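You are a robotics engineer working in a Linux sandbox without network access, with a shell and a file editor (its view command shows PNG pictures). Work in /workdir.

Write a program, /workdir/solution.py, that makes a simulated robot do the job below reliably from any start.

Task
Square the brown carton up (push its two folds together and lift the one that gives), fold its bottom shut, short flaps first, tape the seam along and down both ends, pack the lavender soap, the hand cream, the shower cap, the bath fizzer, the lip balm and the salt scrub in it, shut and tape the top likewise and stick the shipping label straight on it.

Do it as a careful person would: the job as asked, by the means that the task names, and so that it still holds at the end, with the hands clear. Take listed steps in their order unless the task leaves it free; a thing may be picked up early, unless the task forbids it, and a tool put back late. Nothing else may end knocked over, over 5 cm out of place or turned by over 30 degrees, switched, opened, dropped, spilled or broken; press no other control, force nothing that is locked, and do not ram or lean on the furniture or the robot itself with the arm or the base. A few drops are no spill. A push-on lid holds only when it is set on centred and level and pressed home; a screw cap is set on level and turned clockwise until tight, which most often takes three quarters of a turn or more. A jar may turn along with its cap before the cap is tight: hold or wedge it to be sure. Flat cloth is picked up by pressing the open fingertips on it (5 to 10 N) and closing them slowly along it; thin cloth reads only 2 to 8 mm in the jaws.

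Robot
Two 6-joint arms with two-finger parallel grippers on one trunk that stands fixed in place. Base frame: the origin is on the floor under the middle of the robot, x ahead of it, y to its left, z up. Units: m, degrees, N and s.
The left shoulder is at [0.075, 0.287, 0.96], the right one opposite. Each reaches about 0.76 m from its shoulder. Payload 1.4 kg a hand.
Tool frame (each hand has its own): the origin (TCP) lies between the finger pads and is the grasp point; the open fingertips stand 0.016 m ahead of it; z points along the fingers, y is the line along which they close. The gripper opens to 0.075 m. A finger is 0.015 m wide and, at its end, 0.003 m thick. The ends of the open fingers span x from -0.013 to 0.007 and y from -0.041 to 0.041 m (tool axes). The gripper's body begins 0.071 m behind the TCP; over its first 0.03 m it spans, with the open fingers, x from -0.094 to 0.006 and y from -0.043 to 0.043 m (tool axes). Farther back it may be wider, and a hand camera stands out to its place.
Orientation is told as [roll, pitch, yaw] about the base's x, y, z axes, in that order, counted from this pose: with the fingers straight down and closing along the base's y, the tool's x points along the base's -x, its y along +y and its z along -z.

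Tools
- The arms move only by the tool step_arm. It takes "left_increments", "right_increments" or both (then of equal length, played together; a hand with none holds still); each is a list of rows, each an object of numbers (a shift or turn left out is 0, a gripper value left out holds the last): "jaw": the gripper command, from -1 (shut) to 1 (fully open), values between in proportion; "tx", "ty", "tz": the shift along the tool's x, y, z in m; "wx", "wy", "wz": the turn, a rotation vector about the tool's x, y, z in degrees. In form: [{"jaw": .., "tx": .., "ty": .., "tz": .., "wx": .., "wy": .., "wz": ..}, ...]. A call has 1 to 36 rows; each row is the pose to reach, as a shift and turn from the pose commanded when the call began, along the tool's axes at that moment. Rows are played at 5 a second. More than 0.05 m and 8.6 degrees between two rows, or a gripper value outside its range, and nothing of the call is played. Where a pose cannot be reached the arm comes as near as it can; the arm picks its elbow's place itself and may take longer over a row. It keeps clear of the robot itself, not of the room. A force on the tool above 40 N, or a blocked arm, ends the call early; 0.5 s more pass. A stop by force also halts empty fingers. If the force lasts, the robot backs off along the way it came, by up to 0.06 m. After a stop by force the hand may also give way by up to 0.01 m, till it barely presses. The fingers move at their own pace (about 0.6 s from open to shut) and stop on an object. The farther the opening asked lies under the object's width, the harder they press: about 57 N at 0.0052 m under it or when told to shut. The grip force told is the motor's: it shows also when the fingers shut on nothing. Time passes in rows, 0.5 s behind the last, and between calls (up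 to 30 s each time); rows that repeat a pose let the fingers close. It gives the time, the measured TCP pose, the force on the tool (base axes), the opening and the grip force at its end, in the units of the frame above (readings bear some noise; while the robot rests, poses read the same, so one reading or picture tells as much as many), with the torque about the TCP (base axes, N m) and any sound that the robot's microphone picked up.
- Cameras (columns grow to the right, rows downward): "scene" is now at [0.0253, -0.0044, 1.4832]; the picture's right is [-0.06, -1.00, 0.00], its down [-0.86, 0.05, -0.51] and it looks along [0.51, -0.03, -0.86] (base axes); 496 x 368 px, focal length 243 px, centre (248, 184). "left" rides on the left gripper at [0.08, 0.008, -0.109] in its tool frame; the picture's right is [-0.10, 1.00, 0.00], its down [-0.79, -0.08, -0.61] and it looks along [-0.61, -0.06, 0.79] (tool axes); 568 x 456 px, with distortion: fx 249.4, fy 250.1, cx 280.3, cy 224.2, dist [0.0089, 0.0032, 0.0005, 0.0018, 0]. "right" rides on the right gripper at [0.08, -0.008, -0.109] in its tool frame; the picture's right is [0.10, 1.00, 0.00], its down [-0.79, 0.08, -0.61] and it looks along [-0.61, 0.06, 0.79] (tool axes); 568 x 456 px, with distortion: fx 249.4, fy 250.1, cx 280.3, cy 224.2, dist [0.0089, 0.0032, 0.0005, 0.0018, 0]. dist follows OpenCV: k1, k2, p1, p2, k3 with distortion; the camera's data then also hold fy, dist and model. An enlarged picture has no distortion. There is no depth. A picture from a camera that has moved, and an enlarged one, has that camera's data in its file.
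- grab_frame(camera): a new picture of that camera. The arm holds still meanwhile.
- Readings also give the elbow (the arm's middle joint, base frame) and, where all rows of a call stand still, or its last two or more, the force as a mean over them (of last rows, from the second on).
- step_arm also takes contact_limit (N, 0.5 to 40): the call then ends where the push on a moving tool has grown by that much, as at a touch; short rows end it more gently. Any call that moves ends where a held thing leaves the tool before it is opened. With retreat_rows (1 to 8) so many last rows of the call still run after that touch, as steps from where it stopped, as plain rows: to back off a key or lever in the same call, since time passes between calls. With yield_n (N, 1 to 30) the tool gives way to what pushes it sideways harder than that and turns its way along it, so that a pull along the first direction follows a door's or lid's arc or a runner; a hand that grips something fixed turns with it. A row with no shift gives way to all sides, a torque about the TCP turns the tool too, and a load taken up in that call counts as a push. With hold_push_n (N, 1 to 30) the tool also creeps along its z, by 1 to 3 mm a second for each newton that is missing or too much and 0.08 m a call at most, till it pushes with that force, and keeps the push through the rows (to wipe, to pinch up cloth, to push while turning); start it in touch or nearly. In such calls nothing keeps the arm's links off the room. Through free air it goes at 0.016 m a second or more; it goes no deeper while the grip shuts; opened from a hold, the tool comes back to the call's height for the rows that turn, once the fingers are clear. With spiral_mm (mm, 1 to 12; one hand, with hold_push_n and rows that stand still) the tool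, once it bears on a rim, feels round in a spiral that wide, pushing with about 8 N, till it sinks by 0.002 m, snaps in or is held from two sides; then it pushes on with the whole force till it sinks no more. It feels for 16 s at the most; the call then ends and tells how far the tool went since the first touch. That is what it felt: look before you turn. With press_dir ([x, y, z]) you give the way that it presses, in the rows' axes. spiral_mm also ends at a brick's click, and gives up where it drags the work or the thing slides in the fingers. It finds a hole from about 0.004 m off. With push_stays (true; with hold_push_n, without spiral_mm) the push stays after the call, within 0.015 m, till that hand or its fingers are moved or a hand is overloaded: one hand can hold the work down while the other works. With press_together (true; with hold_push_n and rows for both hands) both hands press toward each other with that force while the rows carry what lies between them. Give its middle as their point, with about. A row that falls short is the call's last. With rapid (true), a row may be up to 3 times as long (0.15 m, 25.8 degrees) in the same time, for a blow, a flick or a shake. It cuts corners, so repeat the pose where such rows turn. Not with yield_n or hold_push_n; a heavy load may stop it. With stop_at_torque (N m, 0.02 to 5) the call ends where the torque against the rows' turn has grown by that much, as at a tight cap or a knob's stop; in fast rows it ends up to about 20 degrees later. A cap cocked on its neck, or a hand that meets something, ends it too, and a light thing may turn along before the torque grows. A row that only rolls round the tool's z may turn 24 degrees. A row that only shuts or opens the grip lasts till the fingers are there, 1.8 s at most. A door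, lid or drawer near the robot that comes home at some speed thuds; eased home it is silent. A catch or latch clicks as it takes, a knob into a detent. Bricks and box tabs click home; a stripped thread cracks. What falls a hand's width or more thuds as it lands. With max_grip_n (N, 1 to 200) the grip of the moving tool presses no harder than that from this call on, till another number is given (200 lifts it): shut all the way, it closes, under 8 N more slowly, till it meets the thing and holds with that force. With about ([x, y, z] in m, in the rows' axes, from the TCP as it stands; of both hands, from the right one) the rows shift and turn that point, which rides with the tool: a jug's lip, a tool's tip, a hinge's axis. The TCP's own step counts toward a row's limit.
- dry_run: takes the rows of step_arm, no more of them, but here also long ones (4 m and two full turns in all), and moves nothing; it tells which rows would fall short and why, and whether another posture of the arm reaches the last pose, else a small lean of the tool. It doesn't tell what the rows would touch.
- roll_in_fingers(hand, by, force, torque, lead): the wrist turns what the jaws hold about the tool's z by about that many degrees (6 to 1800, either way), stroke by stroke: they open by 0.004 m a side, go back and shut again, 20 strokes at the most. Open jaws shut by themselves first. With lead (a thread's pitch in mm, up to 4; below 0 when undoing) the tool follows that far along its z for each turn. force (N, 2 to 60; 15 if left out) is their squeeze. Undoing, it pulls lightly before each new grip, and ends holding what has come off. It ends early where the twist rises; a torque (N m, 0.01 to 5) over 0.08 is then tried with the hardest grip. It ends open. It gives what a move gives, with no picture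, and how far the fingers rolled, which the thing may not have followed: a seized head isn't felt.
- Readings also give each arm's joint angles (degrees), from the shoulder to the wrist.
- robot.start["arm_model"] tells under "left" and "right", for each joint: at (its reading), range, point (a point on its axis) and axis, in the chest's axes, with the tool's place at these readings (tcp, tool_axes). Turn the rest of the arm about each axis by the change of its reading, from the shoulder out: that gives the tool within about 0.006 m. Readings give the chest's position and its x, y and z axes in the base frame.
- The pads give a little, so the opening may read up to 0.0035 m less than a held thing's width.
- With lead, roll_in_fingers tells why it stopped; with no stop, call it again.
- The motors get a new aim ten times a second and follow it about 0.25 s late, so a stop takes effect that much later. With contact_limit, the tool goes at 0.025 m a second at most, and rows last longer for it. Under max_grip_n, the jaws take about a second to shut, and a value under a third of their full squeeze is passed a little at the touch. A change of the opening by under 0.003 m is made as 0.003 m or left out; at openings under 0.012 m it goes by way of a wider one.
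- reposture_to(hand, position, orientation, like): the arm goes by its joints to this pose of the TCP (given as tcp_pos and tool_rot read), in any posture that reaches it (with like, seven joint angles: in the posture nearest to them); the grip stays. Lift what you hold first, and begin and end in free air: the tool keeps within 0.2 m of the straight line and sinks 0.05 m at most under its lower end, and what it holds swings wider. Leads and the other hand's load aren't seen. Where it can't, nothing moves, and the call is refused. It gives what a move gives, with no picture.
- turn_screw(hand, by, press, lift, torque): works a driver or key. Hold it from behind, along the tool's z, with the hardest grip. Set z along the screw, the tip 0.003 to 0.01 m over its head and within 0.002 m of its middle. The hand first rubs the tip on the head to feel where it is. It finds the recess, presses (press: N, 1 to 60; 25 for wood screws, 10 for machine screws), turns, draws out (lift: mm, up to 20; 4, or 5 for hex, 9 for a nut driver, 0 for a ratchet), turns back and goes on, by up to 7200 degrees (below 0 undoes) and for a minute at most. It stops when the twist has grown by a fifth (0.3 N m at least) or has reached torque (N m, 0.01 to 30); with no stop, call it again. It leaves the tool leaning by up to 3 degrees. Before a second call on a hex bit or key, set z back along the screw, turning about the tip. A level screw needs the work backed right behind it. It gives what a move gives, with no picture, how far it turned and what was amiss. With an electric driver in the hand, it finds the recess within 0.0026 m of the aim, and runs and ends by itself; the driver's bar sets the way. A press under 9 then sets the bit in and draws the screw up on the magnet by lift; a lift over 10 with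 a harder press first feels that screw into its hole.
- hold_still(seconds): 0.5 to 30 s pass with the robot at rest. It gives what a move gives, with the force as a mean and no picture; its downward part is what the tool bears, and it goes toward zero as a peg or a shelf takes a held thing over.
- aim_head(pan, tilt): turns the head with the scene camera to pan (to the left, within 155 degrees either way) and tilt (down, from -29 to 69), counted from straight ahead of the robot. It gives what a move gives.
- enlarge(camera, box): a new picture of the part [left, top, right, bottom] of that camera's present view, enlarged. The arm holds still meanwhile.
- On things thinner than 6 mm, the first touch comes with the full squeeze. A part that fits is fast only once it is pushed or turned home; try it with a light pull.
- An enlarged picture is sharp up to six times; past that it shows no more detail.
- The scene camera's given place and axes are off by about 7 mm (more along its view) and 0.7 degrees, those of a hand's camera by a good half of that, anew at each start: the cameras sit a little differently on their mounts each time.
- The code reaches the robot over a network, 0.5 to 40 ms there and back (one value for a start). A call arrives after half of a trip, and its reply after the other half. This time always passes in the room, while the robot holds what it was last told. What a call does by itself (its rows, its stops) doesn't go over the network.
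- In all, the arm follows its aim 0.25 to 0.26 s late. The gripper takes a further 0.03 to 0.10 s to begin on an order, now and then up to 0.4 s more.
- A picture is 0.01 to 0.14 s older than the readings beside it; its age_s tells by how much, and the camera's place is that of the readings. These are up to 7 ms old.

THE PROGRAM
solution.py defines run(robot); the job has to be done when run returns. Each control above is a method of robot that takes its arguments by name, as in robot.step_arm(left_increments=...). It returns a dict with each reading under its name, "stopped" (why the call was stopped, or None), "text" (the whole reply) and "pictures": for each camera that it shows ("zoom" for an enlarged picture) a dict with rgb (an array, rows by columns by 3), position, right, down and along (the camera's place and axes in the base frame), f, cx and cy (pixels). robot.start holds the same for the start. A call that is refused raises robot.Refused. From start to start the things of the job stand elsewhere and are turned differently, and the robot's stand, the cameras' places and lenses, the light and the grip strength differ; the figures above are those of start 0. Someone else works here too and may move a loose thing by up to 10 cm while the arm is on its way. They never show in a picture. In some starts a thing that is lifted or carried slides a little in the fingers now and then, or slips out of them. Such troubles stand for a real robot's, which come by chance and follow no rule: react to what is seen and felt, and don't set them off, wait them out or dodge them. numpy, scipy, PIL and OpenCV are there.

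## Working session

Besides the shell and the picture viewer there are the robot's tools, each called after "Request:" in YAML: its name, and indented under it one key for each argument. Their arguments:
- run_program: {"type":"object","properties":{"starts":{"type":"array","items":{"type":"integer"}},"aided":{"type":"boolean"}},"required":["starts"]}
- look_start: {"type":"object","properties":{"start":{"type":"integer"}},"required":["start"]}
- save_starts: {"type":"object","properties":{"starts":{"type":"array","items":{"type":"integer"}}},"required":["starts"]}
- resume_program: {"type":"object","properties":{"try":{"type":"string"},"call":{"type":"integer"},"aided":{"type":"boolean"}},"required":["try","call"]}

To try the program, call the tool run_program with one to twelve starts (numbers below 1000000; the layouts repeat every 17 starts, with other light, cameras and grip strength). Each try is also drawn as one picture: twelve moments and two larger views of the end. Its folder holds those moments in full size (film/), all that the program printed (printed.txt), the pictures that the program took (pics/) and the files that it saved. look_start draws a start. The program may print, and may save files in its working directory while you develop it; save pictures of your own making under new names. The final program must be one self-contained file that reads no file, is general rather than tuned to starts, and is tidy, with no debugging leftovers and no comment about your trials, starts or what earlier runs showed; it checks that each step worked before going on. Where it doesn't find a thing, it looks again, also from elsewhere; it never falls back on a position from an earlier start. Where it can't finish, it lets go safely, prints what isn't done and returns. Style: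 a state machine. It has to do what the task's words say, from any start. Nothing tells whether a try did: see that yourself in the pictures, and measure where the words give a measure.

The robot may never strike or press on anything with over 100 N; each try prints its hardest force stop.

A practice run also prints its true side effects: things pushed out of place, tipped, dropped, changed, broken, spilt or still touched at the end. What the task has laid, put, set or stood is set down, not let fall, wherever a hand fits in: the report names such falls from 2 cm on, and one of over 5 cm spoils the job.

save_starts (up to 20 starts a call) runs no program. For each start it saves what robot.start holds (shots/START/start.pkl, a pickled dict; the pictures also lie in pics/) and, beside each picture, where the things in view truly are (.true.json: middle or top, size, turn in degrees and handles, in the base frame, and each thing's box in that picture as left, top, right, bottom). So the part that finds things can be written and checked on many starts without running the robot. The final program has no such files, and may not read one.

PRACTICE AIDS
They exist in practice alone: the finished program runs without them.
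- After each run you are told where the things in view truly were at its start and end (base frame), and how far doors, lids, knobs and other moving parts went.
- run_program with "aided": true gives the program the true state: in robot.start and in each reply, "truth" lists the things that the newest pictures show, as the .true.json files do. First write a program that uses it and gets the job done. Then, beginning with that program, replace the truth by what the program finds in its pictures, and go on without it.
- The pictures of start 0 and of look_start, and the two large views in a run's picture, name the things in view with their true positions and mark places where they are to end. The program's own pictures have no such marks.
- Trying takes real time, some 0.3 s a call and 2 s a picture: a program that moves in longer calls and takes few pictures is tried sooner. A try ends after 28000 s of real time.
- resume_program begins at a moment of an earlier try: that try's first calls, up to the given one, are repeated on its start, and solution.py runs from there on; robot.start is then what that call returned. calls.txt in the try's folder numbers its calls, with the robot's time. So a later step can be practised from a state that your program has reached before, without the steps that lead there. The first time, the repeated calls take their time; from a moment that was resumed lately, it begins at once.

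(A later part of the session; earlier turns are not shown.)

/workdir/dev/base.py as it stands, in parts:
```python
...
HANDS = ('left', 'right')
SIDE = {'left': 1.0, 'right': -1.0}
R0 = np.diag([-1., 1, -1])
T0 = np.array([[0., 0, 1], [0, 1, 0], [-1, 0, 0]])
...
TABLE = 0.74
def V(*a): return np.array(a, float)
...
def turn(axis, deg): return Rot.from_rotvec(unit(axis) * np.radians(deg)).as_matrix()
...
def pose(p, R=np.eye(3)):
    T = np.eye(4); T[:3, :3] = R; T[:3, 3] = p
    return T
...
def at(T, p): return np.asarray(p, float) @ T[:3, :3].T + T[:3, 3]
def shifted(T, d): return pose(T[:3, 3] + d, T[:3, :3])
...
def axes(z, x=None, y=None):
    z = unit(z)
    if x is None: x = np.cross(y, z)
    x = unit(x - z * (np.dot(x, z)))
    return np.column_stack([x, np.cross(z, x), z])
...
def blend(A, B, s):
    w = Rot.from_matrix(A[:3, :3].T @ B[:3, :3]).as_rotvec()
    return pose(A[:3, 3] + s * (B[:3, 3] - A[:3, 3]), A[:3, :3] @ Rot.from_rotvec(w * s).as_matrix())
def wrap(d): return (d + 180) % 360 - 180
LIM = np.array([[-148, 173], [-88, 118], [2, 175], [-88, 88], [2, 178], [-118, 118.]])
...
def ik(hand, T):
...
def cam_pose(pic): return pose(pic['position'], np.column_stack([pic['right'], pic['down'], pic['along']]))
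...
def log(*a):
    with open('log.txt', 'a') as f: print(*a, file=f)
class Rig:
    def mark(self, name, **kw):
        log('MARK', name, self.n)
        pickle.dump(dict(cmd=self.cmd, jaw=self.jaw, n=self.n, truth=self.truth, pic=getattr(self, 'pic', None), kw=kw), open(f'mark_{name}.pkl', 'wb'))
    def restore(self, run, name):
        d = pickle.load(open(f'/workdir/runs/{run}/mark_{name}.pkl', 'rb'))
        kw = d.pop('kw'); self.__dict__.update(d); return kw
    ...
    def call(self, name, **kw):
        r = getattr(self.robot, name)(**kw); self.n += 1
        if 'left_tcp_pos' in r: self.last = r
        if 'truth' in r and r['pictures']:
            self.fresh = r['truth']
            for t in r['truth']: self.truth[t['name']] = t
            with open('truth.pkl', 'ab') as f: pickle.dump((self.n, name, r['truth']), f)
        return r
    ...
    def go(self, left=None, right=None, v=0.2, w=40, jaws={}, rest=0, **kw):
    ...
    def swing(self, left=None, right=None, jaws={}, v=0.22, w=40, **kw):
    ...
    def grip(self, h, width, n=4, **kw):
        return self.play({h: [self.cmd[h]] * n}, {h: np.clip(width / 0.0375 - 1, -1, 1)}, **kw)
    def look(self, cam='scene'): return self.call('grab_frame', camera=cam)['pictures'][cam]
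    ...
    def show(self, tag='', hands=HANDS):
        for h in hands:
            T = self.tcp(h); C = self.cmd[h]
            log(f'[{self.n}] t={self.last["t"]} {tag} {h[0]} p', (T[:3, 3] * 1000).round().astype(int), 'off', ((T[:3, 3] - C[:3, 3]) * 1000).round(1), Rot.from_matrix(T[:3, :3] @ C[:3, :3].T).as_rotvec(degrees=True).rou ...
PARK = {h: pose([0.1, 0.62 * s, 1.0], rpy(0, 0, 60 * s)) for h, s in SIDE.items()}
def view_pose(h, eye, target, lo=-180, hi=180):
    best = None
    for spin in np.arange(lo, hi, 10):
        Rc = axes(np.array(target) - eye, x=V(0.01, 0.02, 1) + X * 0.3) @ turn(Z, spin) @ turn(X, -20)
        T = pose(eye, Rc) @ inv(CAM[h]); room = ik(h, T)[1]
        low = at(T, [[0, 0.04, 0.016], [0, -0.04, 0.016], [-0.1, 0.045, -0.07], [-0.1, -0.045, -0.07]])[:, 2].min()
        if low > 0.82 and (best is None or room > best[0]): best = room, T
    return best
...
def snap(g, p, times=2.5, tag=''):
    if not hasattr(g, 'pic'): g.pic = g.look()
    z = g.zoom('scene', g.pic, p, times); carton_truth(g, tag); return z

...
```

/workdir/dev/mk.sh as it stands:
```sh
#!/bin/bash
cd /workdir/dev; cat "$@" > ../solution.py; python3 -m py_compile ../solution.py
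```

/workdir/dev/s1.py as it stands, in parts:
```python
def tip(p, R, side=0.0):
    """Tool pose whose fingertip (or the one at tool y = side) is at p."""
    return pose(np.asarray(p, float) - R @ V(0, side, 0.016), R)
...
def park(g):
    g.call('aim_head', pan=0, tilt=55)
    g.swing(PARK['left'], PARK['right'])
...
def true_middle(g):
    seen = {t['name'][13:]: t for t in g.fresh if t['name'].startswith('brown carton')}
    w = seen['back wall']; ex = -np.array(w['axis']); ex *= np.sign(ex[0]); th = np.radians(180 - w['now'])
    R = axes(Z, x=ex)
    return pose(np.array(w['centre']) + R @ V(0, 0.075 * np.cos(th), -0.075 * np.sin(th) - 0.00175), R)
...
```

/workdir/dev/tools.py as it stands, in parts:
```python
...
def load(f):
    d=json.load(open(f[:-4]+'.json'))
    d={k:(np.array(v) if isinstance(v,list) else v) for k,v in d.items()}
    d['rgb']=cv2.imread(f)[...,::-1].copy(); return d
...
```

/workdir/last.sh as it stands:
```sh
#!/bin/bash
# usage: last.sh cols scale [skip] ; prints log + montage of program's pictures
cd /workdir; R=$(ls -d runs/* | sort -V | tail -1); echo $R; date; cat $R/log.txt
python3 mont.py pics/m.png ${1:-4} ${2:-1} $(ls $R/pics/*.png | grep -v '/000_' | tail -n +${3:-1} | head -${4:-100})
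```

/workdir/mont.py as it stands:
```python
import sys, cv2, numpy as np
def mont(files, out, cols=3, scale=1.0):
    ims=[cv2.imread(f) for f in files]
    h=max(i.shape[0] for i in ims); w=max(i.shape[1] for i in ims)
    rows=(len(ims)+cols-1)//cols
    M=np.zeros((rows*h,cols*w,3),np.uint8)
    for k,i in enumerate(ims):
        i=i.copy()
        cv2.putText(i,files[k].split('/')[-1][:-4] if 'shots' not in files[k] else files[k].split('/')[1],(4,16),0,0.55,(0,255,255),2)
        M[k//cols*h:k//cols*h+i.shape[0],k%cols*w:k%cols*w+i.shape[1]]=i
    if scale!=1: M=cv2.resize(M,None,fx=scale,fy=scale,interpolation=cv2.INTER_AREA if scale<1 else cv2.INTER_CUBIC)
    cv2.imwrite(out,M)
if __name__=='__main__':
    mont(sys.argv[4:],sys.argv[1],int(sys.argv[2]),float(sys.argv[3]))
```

```bash
cd /workdir/dev; cat > fastik.py <<'E'
def ikv(hand,T):
    s=SIDE[hand]; R=T[...,:3,:3]
    w=T[...,:3,3]-R@V(0.044,0,0.1663)-V(0.06,0.3*s,0.96)
    a=np.arctan2(w[...,1],w[...,0]); c,sn=np.cos(a),np.sin(a)
    Rz=np.zeros(R.shape); Rz[...,0,0]=c;Rz[...,0,1]=sn;Rz[...,1,0]=-sn;Rz[...,1,1]=c;Rz[...,2,2]=1
    M=Rz@R@T0.T
    psi=np.degrees(np.arcsin(np.clip(M[...,1,0],-1,1))); phi=np.arctan2(-M[...,2,0],M[...,0,0]); rho=np.degrees(np.arctan2(-M[...,1,2],M[...,1,1]))
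    r=np.hypot(w[...,0],w[...,1])-0.02-0.074*np.cos(phi); h=w[...,2]+0.074*np.sin(phi)
    d=np.hypot(r,h); l1,l2=0.264,np.hypot(0.245,0.06)
    c=(l1*l1+d*d-l2*l2)/(2*l1*d); e=(l1*l1+l2*l2-d*d)/(2*l1*l2)
    q2=np.degrees(np.arctan2(r,h)-np.arccos(np.clip(c,-1,1))); q4=180-np.degrees(np.arccos(np.clip(e,-1,1)))+np.degrees(np.arctan2(0.06,0.245))
    q=np.stack([-s*np.degrees(a),q2,q4,wrap(np.degrees(phi)-q2-q4+90),90+s*psi,-s*rho],-1)
    room=np.minimum(np.minimum((q-LIM[:,0]).min(-1),(LIM[:,1]-q).min(-1)),(l1+l2-d)*1000/3)
    return q,room
E
cat > k1.py <<'E'
exec(open('/workdir/dev/tools.py').read()); exec(open('/workdir/dev/fastik.py').read())
def grasp(xg,p,flip=0,under=0):
    return pose([xg-0.105,0.036,0], turn(X,180*under)@turn(Z,180*flip)@turn(Y,-(90-p))@R0)
def gunpose(C,u,w,al):
    a=np.radians(al); gx=-V(np.sin(a),0,np.cos(a)); gy=V(-np.cos(a),0,np.sin(a))
    return C@pose([u,0,w],np.column_stack([gx,gy,np.cross(gx,gy)]))
if __name__=='__main__':
  path=[(-0.125,-0.055,0),(-0.125,0.012,0),(0,0.012,20),(0.125,0.012,55),(0.125,-0.055,55),(0.135,-0.06,35)]
  P=np.array([gunpose(np.eye(4),*s) for s in path])
  keys=[(yaw,xc,yc) for yaw in range(-180,180,10) for xc in (0.3,0.36,0.42,0.48) for yc in (0.0,0.07,0.14,0.21)]
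  Cs=np.array([[pose([xc,yc,top],turn(Z,yaw)) for top in (0.916,0.845)] for yaw,xc,yc in keys])
  A=Cs[:,:,None]@P[None,None]
  for hand in HANDS:
   for flip in (0,1):
    for under in (0,1):
     res=[]
     for p in (15,35,45,60,75,90,105,120,145):
      for xg in (-0.08,-0.11,-0.15):
        q,room=ikv(hand,A@grasp(xg,p,flip,under)); r=room.min((1,2)); i=r.argmax()
        res.append((round(r[i],1),p,xg,keys[i],room[i].round().tolist()))
     res.sort(reverse=True); print(hand,'flip',flip,'under',under)
     for r in res[:4]: print('   ',r)
E
python3 k1.py
```

```text
left flip 0 under 0
    (np.float64(-12.2), 60, -0.08, (120, 0.48, 0.14), [[-0.0, -10.0, -3.0, -3.0, -3.0, -12.0], [3.0, 0.0, -3.0, -3.0, -10.0, -12.0]])
    (np.float64(-12.8), 60, -0.11, (110, 0.42, 0.07), [[-2.0, -13.0, 1.0, -7.0, -7.0, -13.0], [7.0, -1.0, 1.0, -7.0, -12.0, -13.0]])
    (np.float64(-14.5), 75, -0.15, (100, 0.36, 0.0), [[-0.0, -9.0, -6.0, -4.0, -4.0, -14.0], [-0.0, -0.0, -6.0, -4.0, -15.0, -14.0]])
    (np.float64(-15.4), 75, -0.11, (130, 0.42, 0.14), [[-9.0, -15.0, 13.0, 14.0, 2.0, 13.0], [3.0, -9.0, 13.0, 1.0, -14.0, 4.0]])
left flip 0 under 1
    (np.float64(-8.5), 75, -0.08, (-180, 0.36, 0.14), [[10.0, -7.0, 12.0, -9.0, 7.0, 10.0], [13.0, 11.0, 12.0, 7.0, -5.0, 2.0]])
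    (np.float64(-13.4), 60, -0.08, (-180, 0.42, 0.0), [[-4.0, -13.0, -5.0, -3.0, -3.0, -13.0], [1.0, -3.0, -5.0, -3.0, -6.0, -13.0]])
    (np.float64(-14.5), 75, -0.15, (170, 0.36, 0.0), [[-0.0, -9.0, -6.0, -4.0, -4.0, -14.0], [-0.0, -0.0, -6.0, -4.0, -15.0, -14.0]])
    (np.float64(-14.7), 60, -0.11, (-150, 0.3, 0.21), [[17.0, 12.0, 3.0, -15.0, 3.0, -13.0], [17.0, 17.0, 3.0, 4.0, 9.0, -13.0]])
left flip 1 under 0
    (np.float64(38.1), 105, -0.08, (60, 0.42, 0.0), [[52.0, 38.0, 60.0, 38.0, 38.0, 50.0], [52.0, 52.0, 49.0, 38.0, 38.0, 48.0]])
    (np.float64(34.2), 105, -0.11, (80, 0.48, 0.14), [[49.0, 34.0, 57.0, 34.0, 34.0, 47.0], [50.0, 50.0, 50.0, 34.0, 34.0, 47.0]])
    (np.float64(33.6), 90, -0.15, (50, 0.42, 0.0), [[57.0, 51.0, 59.0, 37.0, 39.0, 45.0], [42.0, 57.0, 49.0, 39.0, 34.0, 38.0]])
    (np.float64(30.5), 90, -0.11, (60, 0.48, 0.14), [[40.0, 53.0, 54.0, 34.0, 34.0, 38.0], [30.0, 40.0, 42.0, 34.0, 32.0, 34.0]])
left flip 1 under 1
    (np.float64(37.7), 105, -0.08, (-140, 0.42, 0.0), [[51.0, 38.0, 60.0, 38.0, 38.0, 51.0], [51.0, 51.0, 49.0, 38.0, 38.0, 47.0]])
    (np.float64(34.0), 90, -0.15, (-130, 0.48, 0.0), [[50.0, 36.0, 50.0, 36.0, 44.0, 50.0], [46.0, 50.0, 57.0, 44.0, 34.0, 39.0]])
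    (np.float64(33.8), 105, -0.11, (-150, 0.36, 0.0), [[44.0, 35.0, 60.0, 34.0, 34.0, 48.0], [44.0, 44.0, 45.0, 34.0, 34.0, 38.0]])
    (np.float64(30.0), 90, -0.11, (-120, 0.42, 0.0), [[43.0, 55.0, 58.0, 30.0, 35.0, 40.0], [31.0, 43.0, 46.0, 35.0, 35.0, 36.0]])
right flip 0 under 0
    (np.float64(-13.1), 60, -0.08, (-160, 0.3, 0.07), [[-1.0, -11.0, 1.0, -2.0, -2.0, -9.0], [6.0, -1.0, 1.0, -2.0, -13.0, -9.0]])
    (np.float64(-14.5), 75, -0.15, (-170, 0.36, 0.0), [[-0.0, -9.0, -6.0, -4.0, -4.0, -14.0], [-0.0, -0.0, -6.0, -4.0, -15.0, -14.0]])
    (np.float64(-15.3), 60, -0.11, (-170, 0.36, 0.0), [[-4.0, -15.0, 5.0, -4.0, -4.0, -9.0], [5.0, -4.0, 5.0, -4.0, -12.0, -9.0]])
    (np.float64(-16.9), 75, -0.08, (-160, 0.36, 0.07), [[-9.0, -17.0, -1.0, 5.0, 2.0, -5.0], [-4.0, -9.0, -1.0, 2.0, -14.0, -5.0]])
right flip 0 under 1
    (np.float64(-13.1), 60, -0.08, (-100, 0.42, 0.0), [[-3.0, -13.0, -5.0, -3.0, -3.0, -13.0], [0.0, -3.0, -5.0, -3.0, -5.0, -13.0]])
    (np.float64(-14.5), 75, -0.15, (-100, 0.36, 0.0), [[-0.0, -9.0, -6.0, -4.0, -4.0, -14.0], [-0.0, -0.0, -6.0, -4.0, -15.0, -14.0]])
    (np.float64(-15.3), 60, -0.11, (-100, 0.36, 0.0), [[-4.0, -15.0, 5.0, -4.0, -4.0, -9.0], [5.0, -4.0, 5.0, -4.0, -12.0, -9.0]])
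    (np.float64(-16.3), 75, -0.11, (-90, 0.36, 0.07), [[-15.0, -15.0, -15.0, -3.0, -3.0, -16.0], [-15.0, -15.0, -15.0, -3.0, -15.0, -16.0]])
right flip 1 under 0
    (np.float64(37.7), 105, -0.08, (140, 0.42, 0.0), [[51.0, 38.0, 60.0, 38.0, 38.0, 51.0], [51.0, 51.0, 49.0, 38.0, 38.0, 47.0]])
    (np.float64(34.3), 90, -0.15, (140, 0.42, 0.07), [[50.0, 36.0, 50.0, 35.0, 43.0, 50.0], [46.0, 51.0, 57.0, 43.0, 34.0, 39.0]])
    (np.float64(33.8), 105, -0.11, (150, 0.36, 0.0), [[44.0, 35.0, 60.0, 34.0, 34.0, 48.0], [44.0, 44.0, 45.0, 34.0, 34.0, 38.0]])
    (np.float64(31.8), 90, -0.11, (160, 0.3, 0.21), [[42.0, 32.0, 47.0, 36.0, 42.0, 48.0], [42.0, 43.0, 50.0, 42.0, 32.0, 36.0]])
right flip 1 under 1
    (np.float64(38.1), 105, -0.08, (-60, 0.42, 0.0), [[52.0, 38.0, 60.0, 38.0, 38.0, 50.0], [52.0, 52.0, 49.0, 38.0, 38.0, 48.0]])
    (np.float64(33.8), 105, -0.11, (-60, 0.36, 0.0), [[44.0, 35.0, 60.0, 34.0, 34.0, 48.0], [44.0, 44.0, 45.0, 34.0, 34.0, 38.0]])
    (np.float64(33.6), 90, -0.15, (-50, 0.42, 0.0), [[57.0, 51.0, 59.0, 37.0, 39.0, 45.0], [42.0, 57.0, 49.0, 39.0, 34.0, 38.0]])
    (np.float64(32.4), 90, -0.08, (-40, 0.42, 0.14), [[49.0, 41.0, 50.0, 32.0, 38.0, 44.0], [35.0, 48.0, 45.0, 38.0, 32.0, 34.0]])
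```

```bash
cd /workdir/dev; cat > k2.py <<'E'
exec(open('/workdir/dev/k1.py').read().split("if __name__")[0])
import pickle
for s in range(17):
    seen={}
    fs=glob.glob(f'/workdir/shots/{s}/pics/*.true.json')
    for f in fs:
        for t in json.load(open(f))['things']: seen[t['name']]=t
    p=f'/workdir/runs/009_start{s}/things.pkl'
    if os.path.exists(p):
        d=pickle.load(open(p,'rb'))
        for t in (d.values() if isinstance(d,dict) else d): seen[t['name']]=t
    g=[t for n,t in seen.items() if 'gun' in n]
    print(s,[{k:v for k,v in t.items() if k!='box'} for t in g])
E
python3 k2.py
```

```text
0 []
1 []
2 [{'name': 'red tape gun', 'centre': [0.387, 0.587, 0.769], 'size': [0.307, 0.125, 0.058], 'yaw': 5.0, 'tilt': 0, 'foot_top_z': [0.74, 0.798], 'handles': [[0.296, 0.562, 0.769]]}]
3 []
4 []
5 []
6 []
7 []
8 [{'name': 'red tape gun', 'centre': [0.413, 0.464, 0.769], 'size': [0.307, 0.125, 0.058], 'yaw': 10.0, 'tilt': 0, 'foot_top_z': [0.74, 0.798], 'handles': [[0.324, 0.431, 0.769]]}]
9 [{'name': 'red tape gun', 'centre': [0.386, 0.477, 0.769], 'size': [0.307, 0.125, 0.058], 'yaw': -11.0, 'tilt': 0, 'foot_top_z': [0.74, 0.798], 'handles': [[0.291, 0.478, 0.769]]}]
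10 []
11 []
12 []
13 []
14 []
15 []
16 []
```

```bash
cd /workdir/dev; python3 -c "
import pickle
d=pickle.load(open('/workdir/runs/009_start11/things.pkl','rb')); print(type(d), list(d)[:30] if isinstance(d,dict) else d)
"; python3 /workdir/mont.py /workdir/pics/m.png 2 1.5 /workdir/runs/009_start11/pics/00[4-7]*.png
```

```text
<class 'dict'> ['lavender soap', 'brown carton inside', 'hand cream', 'shower cap', 'bath fizzer', 'lip balm', 'salt scrub', 'shipping label']
```

View /workdir/pics/m.png

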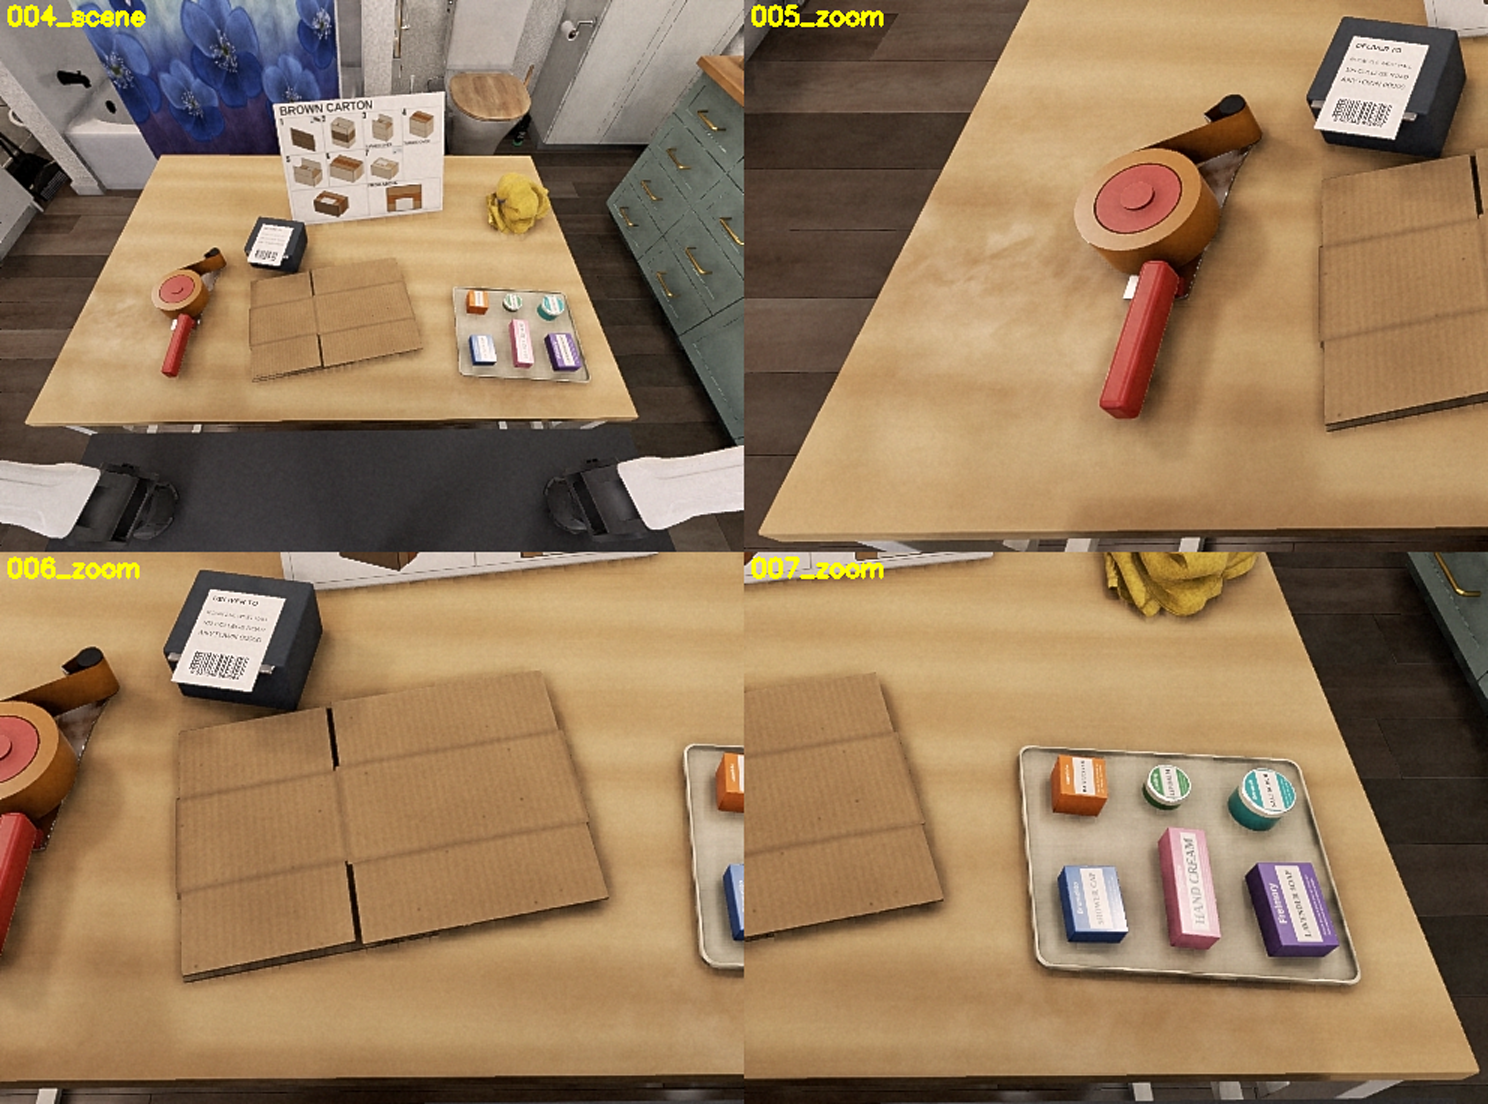

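```bash
cd /workdir/dev; cat > k2.py <<'E'
exec(open('/workdir/dev/k1.py').read().split("if __name__")[0])
for p in (45,60,75,90,105,120,135,150):
  out=[]
  for (x,y,yaw) in [(.387,.587,5),(.413,.464,10),(.386,.477,-11),(.5,.41,11),(.5,.41,-11),(.35,.41,11),(.5,.59,11)]:
    G=pose([x,y,.769],turn(Z,yaw))@pose([.031+.105,.005-.058,0])
    q,room=ik('left',G@grasp(-0.09,p,1)); out.append((round(room),round(q[5])))
  print(p,out, grasp(-.09,p,1)[:3,2])
E
python3 k2.py
```

```text
45 [(-38, 156), (-54, 172), (-36, 154), (-61, 179), (-46, 164), (-58, 176), (-61, 166)] [-0.7071  0.     -0.7071]
60 [(-30, 148), (-51, 169), (-27, 145), (-61, 179), (-41, 159), (-56, 174), (-43, 161)] [-0.5    0.    -0.866]
75 [(-24, 142), (-48, 166), (-19, 137), (-61, 179), (-36, 154), (-54, 172), (-40, 158)] [-0.2588  0.     -0.9659]
90 [(-18, 136), (-45, 163), (-12, 130), (-61, 179), (-32, 150), (-52, 170), (-36, 154)] [ 0.  0. -1.]
105 [(-14, 132), (-43, 161), (-6, 124), (-61, 179), (-30, 148), (-50, 168), (-35, 153)] [ 0.2588 -0.     -0.9659]
120 [(-11, 129), (-42, 160), (-1, 119), (-61, 179), (-29, 147), (-48, 166), (-35, 153)] [ 0.5   -0.    -0.866]
135 [(-12, 130), (-43, 161), (1, 117), (-61, 179), (-31, 149), (-48, 166), (-37, 155)] [ 0.7071 -0.     -0.7071]
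150 [(-18, 136), (-47, 165), (-1, 119), (-61, 179), (-37, 155), (-65, 168), (-43, 161)] [ 0.866 -0.    -0.5  ]
```

```bash
cd /workdir/dev
cat > k3.py <<'E'
exec(open('/workdir/dev/k1.py').read().split("if __name__")[0])
path=[(-0.125,-0.055,0),(-0.125,0.012,0),(0,0.012,0),(0.125,0.012,60),(0.125,-0.055,60),(0.135,-0.06,30)]
P=np.array([gunpose(np.eye(4),*s) for s in path])
for p in (75,90,105,120):
 for xg in (-0.075,):
  print('p',p,xg)
  for xc,yc in ((.36,.0),(.36,.06),(.42,0),(.42,.06)):
    out=[]
    for yaw in (-10,0,10,20,30,40,50,70,90):
        A=np.array([pose([xc,yc,top],turn(Z,yaw)) for top in (0.916,0.845)])[:,None]@P[None]
        out.append(round(ikv('left',A@grasp(xg,p,1))[1].min()))
    print('  ',xc,yc,out)
print('pinch')
for a in (-20,-10,0,10,20):
  G=pose([-0.0425-0.016,-0.04,0.075],turn(Z,a)@axes(X,x=-Y))
  out=[]
  for (x,y) in ((.36,.05),(.37,.087),(.40,.05),(.40,.15),(.36,.15)):
    out.append(round(ik('right',pose([x,y,.815])@G)[1]))
  o2=[]
  for x,y,ps in ((.38,.0,0),(.38,.0,25),(.42,.06,0),(.42,.06,25)):
    S=pose([x,y,TABLE+.126+.02],turn(Z,ps)@np.column_stack([-Z,X,-Y]))
    o2.append(round(ik('right',S@G)[1]))
  print(a,out,o2)
E
python3 k3.py
```

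```text
p 75 -0.075
   0.36 0.0 [-60, -43, -34, -27, -22, -18, -15, -35, -82]
   0.36 0.06 [-81, -69, -53, -41, -33, -27, -23, -33, -83]
   0.42 0 [-60, -38, -28, -22, -18, -13, -9, -20, -48]
   0.42 0.06 [-86, -60, -42, -33, -26, -21, -17, -19, -48]
p 90 -0.075
   0.36 0.0 [-18, -6, 8, 12, 18, 18, 9, -12, -59]
   0.36 0.06 [-13, -2, -1, 1, 6, 13, 11, -9, -48]
   0.42 0 [-37, -25, -11, 3, 19, 21, 19, -1, -26]
   0.42 0.06 [-32, -22, -10, 4, 13, 18, 20, 1, -23]
p 105 -0.075
   0.36 0.0 [-74, -50, -21, 0, 17, 22, 28, 16, -7]
   0.36 0.06 [-73, -59, -35, -7, 11, 15, 20, 22, 0]
   0.42 0 [-94, -72, -42, -19, 0, 19, 29, 23, 2]
   0.42 0.06 [-93, -79, -55, -26, -4, 15, 22, 28, 7]
p 120 -0.075
   0.36 0.0 [-90, -77, -60, -39, -15, 9, 19, 12, -10]
   0.36 0.06 [-85, -75, -61, -45, -25, -3, 15, 21, 5]
   0.42 0 [-109, -96, -79, -58, -34, -9, 14, 9, -14]
   0.42 0.06 [-104, -94, -81, -64, -43, -19, 5, 23, 1]
pinch
-20 [-48, -70, -51, -71, -71] [-9, -30, -28, -68]
-10 [1, 1, 6, 3, -2] [3, -7, -21, -39]
0 [0, 7, 2, 12, 7] [14, 10, 1, -14]
10 [-6, 2, -4, 14, 13] [24, 24, 15, 13]
20 [-12, -4, -9, 9, 7] [34, 38, 28, 31]
```

```bash
cd /workdir/dev; cat > s2.py <<'E'

def stand_up(g, M, th, S):
    """M: middle of the lying tube; S: frame on the table under the standing carton, x along the seam."""
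    t = np.radians(th); h = 'right'
    W = M @ pose([0, -0.075 * np.cos(t), 0.075 * np.sin(t) + 0.00175])
    def G(depth): return tip([-0.1255 + depth, -0.04, 0], turn(Z, 5) @ axes(X, x=-Y))
    g.swing(PARK['left'], shifted(W @ G(-0.025), Z * 0.06), jaws={h: 0})
    g.go(None, [W @ G(-0.025), W @ G(0.04), W @ G(0.082)], v=0.08, rest=1); g.show('in', [h]); snap(g, M[:3, 3])
    g.grip(h, 0); g.show('grip', [h])
    E = S @ pose([-0.075 * np.cos(t) * 0, -0.075 * np.sin(t) - 0.00175, 0.1255], np.column_stack([-Z, X, -Y]))
    way = []
    for s in np.linspace(0, 1, 9):
        U = blend(W, E, s)
        low = at(U, [[x, y, z] for x in (-0.126, 0.126) for y in (-0.11, 0.14) for z in (0, -0.155)])[:, 2].min()
        way.append(shifted(U, Z * (TABLE + 0.025 - low)) @ G(0.082)); log(ik(h, way[-1]))
    g.go(None, way[:5], v=0.12, w=35); snap(g, M[:3, 3])
    g.go(None, way[5:], v=0.12, w=35); snap(g, S[:3, 3] + Z * 0.12)
    g.go(None, E @ G(0.082), v=0.04, rest=1); g.show('down', [h]); snap(g, S[:3, 3] + Z * 0.12)
    g.grip(h, 0.03)
    g.go(None, E @ G(-0.02), v=0.08)
    g.swing(None, PARK[h]); snap(g, S[:3, 3] + Z * 0.12)
E
cat > e13.py <<'E'
def run(robot):
    g=Rig(robot); kw=g.restore('023_start11','sq2'); snap(g,V(0.37,0.05,0.8))
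    A=true_middle(g)
    stand_up(g,A,79.2,pose([0.37,0.02,TABLE],turn(Z,35))); g.mark('stood')
E
./mk.sh base.py s1.py s2.py e13.py
```

```text
(no output)
```

Request:
resume_program:
  try: "023_start11"
  call: 47
  aided: true

```text
start 11: the program ran to its end; ended at 70 s after 3 calls; force stops 1, the hardest at 96 N; side effects: pc carton back bottom is still touched; picture: runs/025_start11/film.png
truly, at the start (base frame, m): lavender soap middle [0.336, -0.424, 0.758], turned -1.0 degrees; brown carton inside top [0.382, 0.14, 0.818], turned -79.0 degrees; hand cream middle [0.356, -0.34, 0.759], turned -7.0 degrees; shower cap middle [0.342, -0.254, 0.757], turned -1.0 degrees; bath fizzer middle [0.457, -0.262, 0.762], turned -7.0 degrees; lip balm middle [0.459, -0.347, 0.754], turned -4.0 degrees; salt scrub middle [0.441, -0.428, 0.762], turned -4.0 degrees; shipping label middle [0.589, 0.221, 0.815], turned -99.0 degrees; brown carton front bottom flap middle [0.339, 0.132, 0.742], turned to 0.0 degrees (shut 90.0, open 0.0); brown carton back bottom flap middle [0.367, -0.015, 0.751], turned to 0.0 degrees (shut 90.0, open 0.0); brown carton left bottom flap middle [0.336, 0.167, 0.748], turned to 0.0 degrees (shut 90.0, open 0.0); brown carton right bottom flap middle [0.377, -0.049, 0.744], turned to -0.0 degrees (shut 90.0, open 0.0); gift tray middle [0.391, -0.342, 0.745], turned -4.0 degrees; brown carton back wall middle [0.454, 0.001, 0.751], turned to 178.0 degrees (shut 90.0, open 0.0); brown carton left wall middle [0.419, 0.183, 0.748], turned to 2.0 degrees (shut 90.0, open 0.0); brown carton right wall middle [0.461, -0.034, 0.744], turned to 2.0 degrees (shut 90.0, open 0.0)
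truly, at the end (base frame, m): brown carton middle [0.343, 0.155, 0.744], turned -94.0 degrees; lavender soap middle [0.336, -0.424, 0.758], turned -1.0 degrees; brown carton inside top [0.296, 0.158, 0.819], turned -94.0 degrees; hand cream middle [0.356, -0.34, 0.759], turned -7.0 degrees; shower cap middle [0.342, -0.254, 0.757], turned -1.0 degrees; bath fizzer middle [0.457, -0.262, 0.762], turned -7.0 degrees; lip balm middle [0.459, -0.347, 0.754], turned -4.0 degrees; salt scrub middle [0.441, -0.428, 0.762], turned -4.0 degrees; shipping label middle [0.589, 0.221, 0.815], turned -99.0 degrees; brown carton right bottom flap middle [0.247, 0.029, 0.814], turned to -0.1 degrees (shut 90.0, open 0.0); brown carton back bottom flap middle [0.247, 0.122, 0.885], turned to 4.4 degrees (shut 90.0, open 0.0); brown carton right wall middle [0.332, 0.024, 0.817], turned to 74.5 degrees (shut 90.0, open 0.0); brown carton back wall middle [0.335, 0.116, 0.892], turned to 105.5 degrees (shut 90.0, open 0.0); brown carton right top flap middle [0.417, 0.019, 0.821], turned to -0.0 degrees (shut 90.0, open 0.0); brown carton back top flap middle [0.424, 0.11, 0.896], turned to 0.0 degrees (shut 90.0, open 0.0); brown carton front bottom flap middle [0.255, 0.161, 0.742], turned to 2.3 degrees (shut 90.0, open 0.0)
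truly, parts that move: brown carton front bottom flap turns from 90 (shut) to 0 (open) degrees: 0 at the start, 0 to 2.3 on the way, 2.3 at the end; brown carton back bottom flap turns from 90 (shut) to 0 (open) degrees: 0 at the start, 0 to 4.4 on the way, 4.4 at the end; brown carton left bottom flap turns from 90 (shut) to 0 (open) degrees: 0 at the start, 0 to 0 on the way, 0 at the end; brown carton right bottom flap turns from 90 (shut) to 0 (open) degrees: -0 at the start, -0.1 to -0 on the way, -0.1 at the end; brown carton back wall turns from 90 (shut) to 0 (open) degrees: 178 at the start, 100.8 to 178 on the way, 105.5 at the end; brown carton left wall turns from 90 (shut) to 0 (open) degrees: 2 at the start, 2 to 79.2 on the way, 79.2 at the end; brown carton right wall turns from 90 (shut) to 0 (open) degrees: 2 at the start, 2 to 79.2 on the way, 74.5 at the end; brown carton right top flap turns from 90 (shut) to 0 (open) degrees: -0 at the start, -0 to -0 on the way, -0 at the end
```

```bash
cd /workdir; ./last.sh 3 1
```

```text
runs/025_start11
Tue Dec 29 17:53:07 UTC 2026
    :[0.373, 0.087, 0.742]y-88t0 bB=0.0 bT=0.0 bw=100.8 lw=79.2 rB=-0.0 rT=-0.0 rw=79.2
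   call 50 | right hand out of reach, approached as far as the arm can: row 4 (row 4: the arm would meet the robot's body; short by 0.015 m and 0.0 degrees) / stopped in row 5 (right hand): the force on the tool passed its limit at 96 N (the readings are from after the stop) (hand on the robot's body); the commanded pose is now the measured one
[50] t=70.2 FORCE l p [ 99 622 998] off [-0.7  1.9 -2. ] [-0.5 -0.4 -0.2] F [0.5 0.9 0.5] w 0.0
[50] t=70.2 FORCE r p [207   4 913] off [0. 0. 0.] [0. 0. 0.] F [ 5.2  6.7 29.2] w 0.0359
```

View /workdir/pics/m.png

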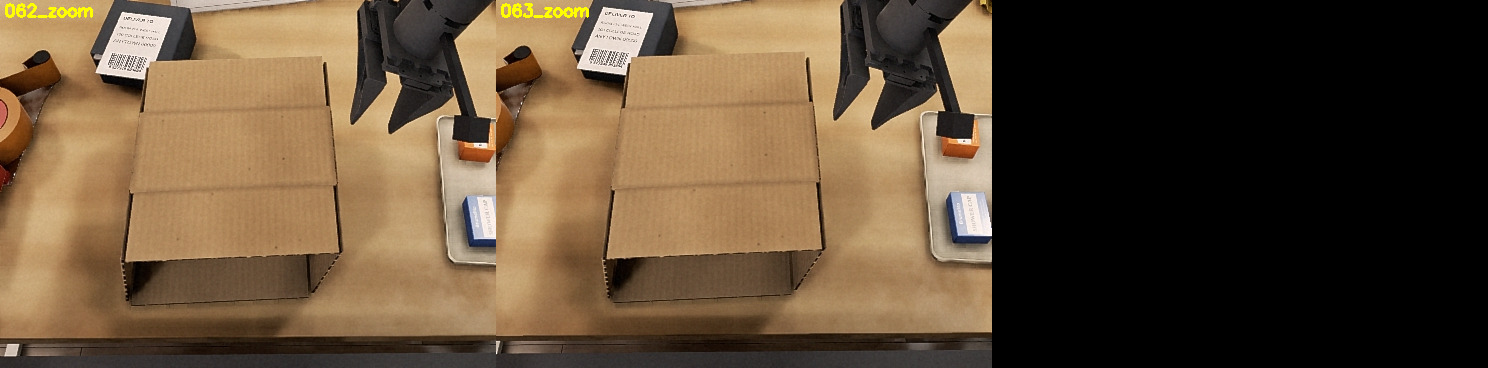

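View /workdir/runs/025_start11/film.png

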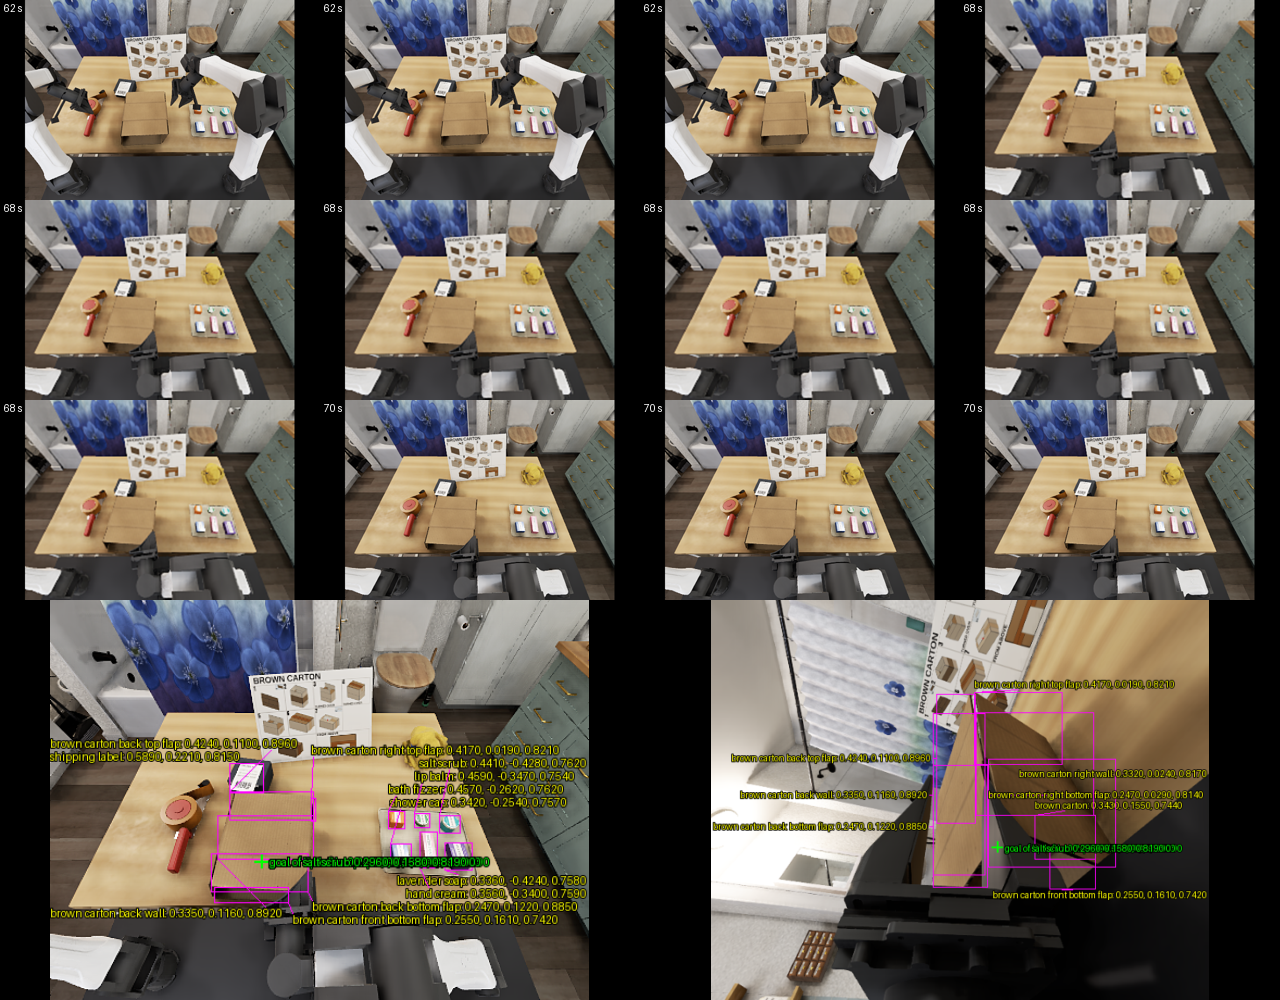

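```bash
cd /workdir/dev; cat > e14.py <<'E'
def run(robot):
    g=Rig(robot); park(g)
    for h,eye in (('right',V(0.42,-0.35,1.15)),('left',V(0.3,0.55,1.1))):
        b=view_pose(h,eye,V(0,0,0.95)); log(b)
        if b and b[0]>0:
            g.swing(**{h:b[1]}); g.look(h); g.swing(**{h:PARK[h]})
    g.call('aim_head',pan=0,tilt=69); g.look()
    log(json.dumps(robot.start['arm_model'])[:300])
E
./mk.sh base.py s1.py s2.py e14.py
```

```text
(no output)
```

Request:
run_program:
  starts: [11]
  aided: true

```text
start 11: the program ran to its end; ended at 6 s after 4 calls; force stops 0; side effects: none; picture: runs/026_start11/film.png
truly, at the start (base frame, m): lavender soap middle [0.336, -0.424, 0.758], turned -1.0 degrees; brown carton inside top [0.382, 0.14, 0.818], turned -79.0 degrees; hand cream middle [0.356, -0.34, 0.759], turned -7.0 degrees; shower cap middle [0.342, -0.254, 0.757], turned -1.0 degrees; bath fizzer middle [0.457, -0.262, 0.762], turned -7.0 degrees; lip balm middle [0.459, -0.347, 0.754], turned -4.0 degrees; salt scrub middle [0.441, -0.428, 0.762], turned -4.0 degrees; shipping label middle [0.589, 0.221, 0.815], turned -99.0 degrees; brown carton front bottom flap middle [0.339, 0.132, 0.742], turned to 0.0 degrees (shut 90.0, open 0.0); brown carton back bottom flap middle [0.367, -0.015, 0.751], turned to 0.0 degrees (shut 90.0, open 0.0); brown carton left bottom flap middle [0.336, 0.167, 0.748], turned to 0.0 degrees (shut 90.0, open 0.0); brown carton right bottom flap middle [0.377, -0.049, 0.744], turned to -0.0 degrees (shut 90.0, open 0.0); gift tray middle [0.391, -0.342, 0.745], turned -4.0 degrees; brown carton back wall middle [0.454, 0.001, 0.751], turned to 178.0 degrees (shut 90.0, open 0.0); brown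 carton left wall middle [0.419, 0.183, 0.748], turned to 2.0 degrees (shut 90.0, open 0.0); brown carton right wall middle [0.461, -0.034, 0.744], turned to 2.0 degrees (shut 90.0, open 0.0)
truly, at the end (base frame, m): lavender soap middle [0.336, -0.424, 0.758], turned -1.0 degrees; brown carton inside top [0.382, 0.14, 0.818], turned -79.0 degrees; hand cream middle [0.356, -0.34, 0.759], turned -7.0 degrees; shower cap middle [0.342, -0.254, 0.757], turned -1.0 degrees; bath fizzer middle [0.457, -0.262, 0.762], turned -7.0 degrees; lip balm middle [0.459, -0.347, 0.754], turned -4.0 degrees; salt scrub middle [0.441, -0.428, 0.762], turned -4.0 degrees; shipping label middle [0.589, 0.221, 0.815], turned -99.0 degrees
truly, parts that move: brown carton front bottom flap turns from 90 (shut) to 0 (open) degrees: 0 at the start, 0 to 0 on the way, 0 at the end; brown carton back bottom flap turns from 90 (shut) to 0 (open) degrees: 0 at the start, 0 to 0 on the way, 0 at the end; brown carton left bottom flap turns from 90 (shut) to 0 (open) degrees: 0 at the start, 0 to 0 on the way, 0 at the end; brown carton right bottom flap turns from 90 (shut) to 0 (open) degrees: -0 at the start, -0 to -0 on the way, -0 at the end; brown carton back wall turns from 90 (shut) to 0 (open) degrees: 178 at the start, 178 to 178 on the way, 178 at the end; brown carton left wall turns from 90 (shut) to 0 (open) degrees: 2 at the start, 2 to 2 on the way, 2 at the end; brown carton right wall turns from 90 (shut) to 0 (open) degrees: 2 at the start, 2 to 2 on the way, 2 at the end
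```

```bash
cd /workdir; ./last.sh 3 1
```

```text
runs/026_start11
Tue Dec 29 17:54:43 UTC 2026
(np.float64(-52.92707219846244), array([[ 0.623 ,  0.5293, -0.576 ,  0.3116],
       [ 0.5545,  0.2206,  0.8024, -0.3051],
       [ 0.5518, -0.8193, -0.156 ,  1.0823],
       [ 0.    ,  0.    ,  0.    ,  1.    ]]))
(np.float64(-50.255324881570004), array([[ 0.6202, -0.7186, -0.3145,  0.2219],
       [-0.188 ,  0.2531, -0.949 ,  0.4596],
       [ 0.7616,  0.6477,  0.0219,  1.0363],
       [ 0.    ,  0.    ,  0.    ,  1.    ]]))
{"left": {"at": [44.21, 17.22, 0.01, 89.88, 72.59, 90.24, 43.95], "range": [[-148.0, 173.0], [-88.0, 118.0], [0.0, 0.0], [2.0, 175.0], [-88.0, 88.0], [2.0, 178.0], [-118.0, 118.0]], "point": [[0.06, 0.3, -0.0409], [0.0743, 0.286, 0.0], [0.0743, 0.286, 0.0], [0.1303, 0.2315, 0.2522], [0.3108, 0.0559,
```

View /workdir/pics/m.png

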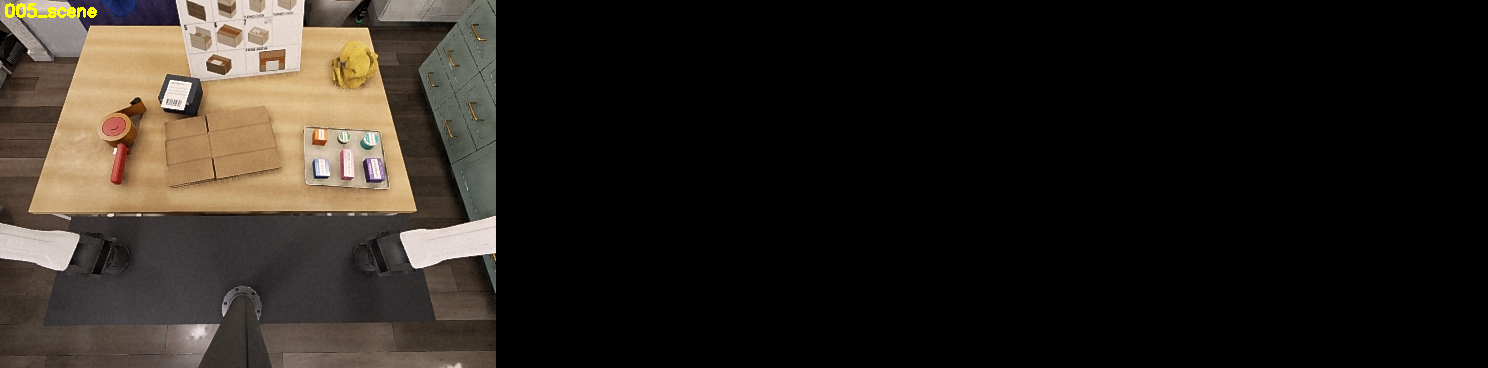

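```bash
cd /workdir/dev; cat > t1.py <<'E'
exec(open('/workdir/dev/tools.py').read())
p=load('/workdir/runs/026_start11/pics/005_scene.png')
def ray(pic,u,v,z):
    d=cam_pose(pic)[:3,:3]@V((u-pic['cx'])/pic['f'],(v-pic['cy'])/pic['f'],1); o=pic['position']
    return o+d*(z-o[2])/d[2]
for z in (0.87,0.893,0.91):
    print(z,[ray(p,*uv,z).round(3) for uv in ((70,217),(408,216),(44,324),(436,322),(241,303),(222,303),(113,256),(370,256))])
E
python3 t1.py
```

```text
0.87 [array([0.157, 0.458, 0.87 ]), array([ 0.161, -0.411,  0.87 ]), array([-0.083,  0.449,  0.87 ]), array([-0.078, -0.415,  0.87 ]), array([-0.041,  0.016,  0.87 ]), array([-0.041,  0.059,  0.87 ]), array([0.061, 0.327, 0.87 ]), array([ 0.062, -0.295,  0.87 ])]
0.893 [array([0.152, 0.44 , 0.893]), array([ 0.155, -0.396,  0.893]), array([-0.079,  0.432,  0.893]), array([-0.075, -0.399,  0.893]), array([-0.039,  0.015,  0.893]), array([-0.039,  0.057,  0.893]), array([0.059, 0.315, 0.893]), array([ 0.06 , -0.284,  0.893])]
0.91 [array([0.147, 0.427, 0.91 ]), array([ 0.151, -0.384,  0.91 ]), array([-0.077,  0.42 ,  0.91 ]), array([-0.072, -0.388,  0.91 ]), array([-0.037,  0.015,  0.91 ]), array([-0.038,  0.055,  0.91 ]), array([0.058, 0.305, 0.91 ]), array([ 0.058, -0.276,  0.91 ])]
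```

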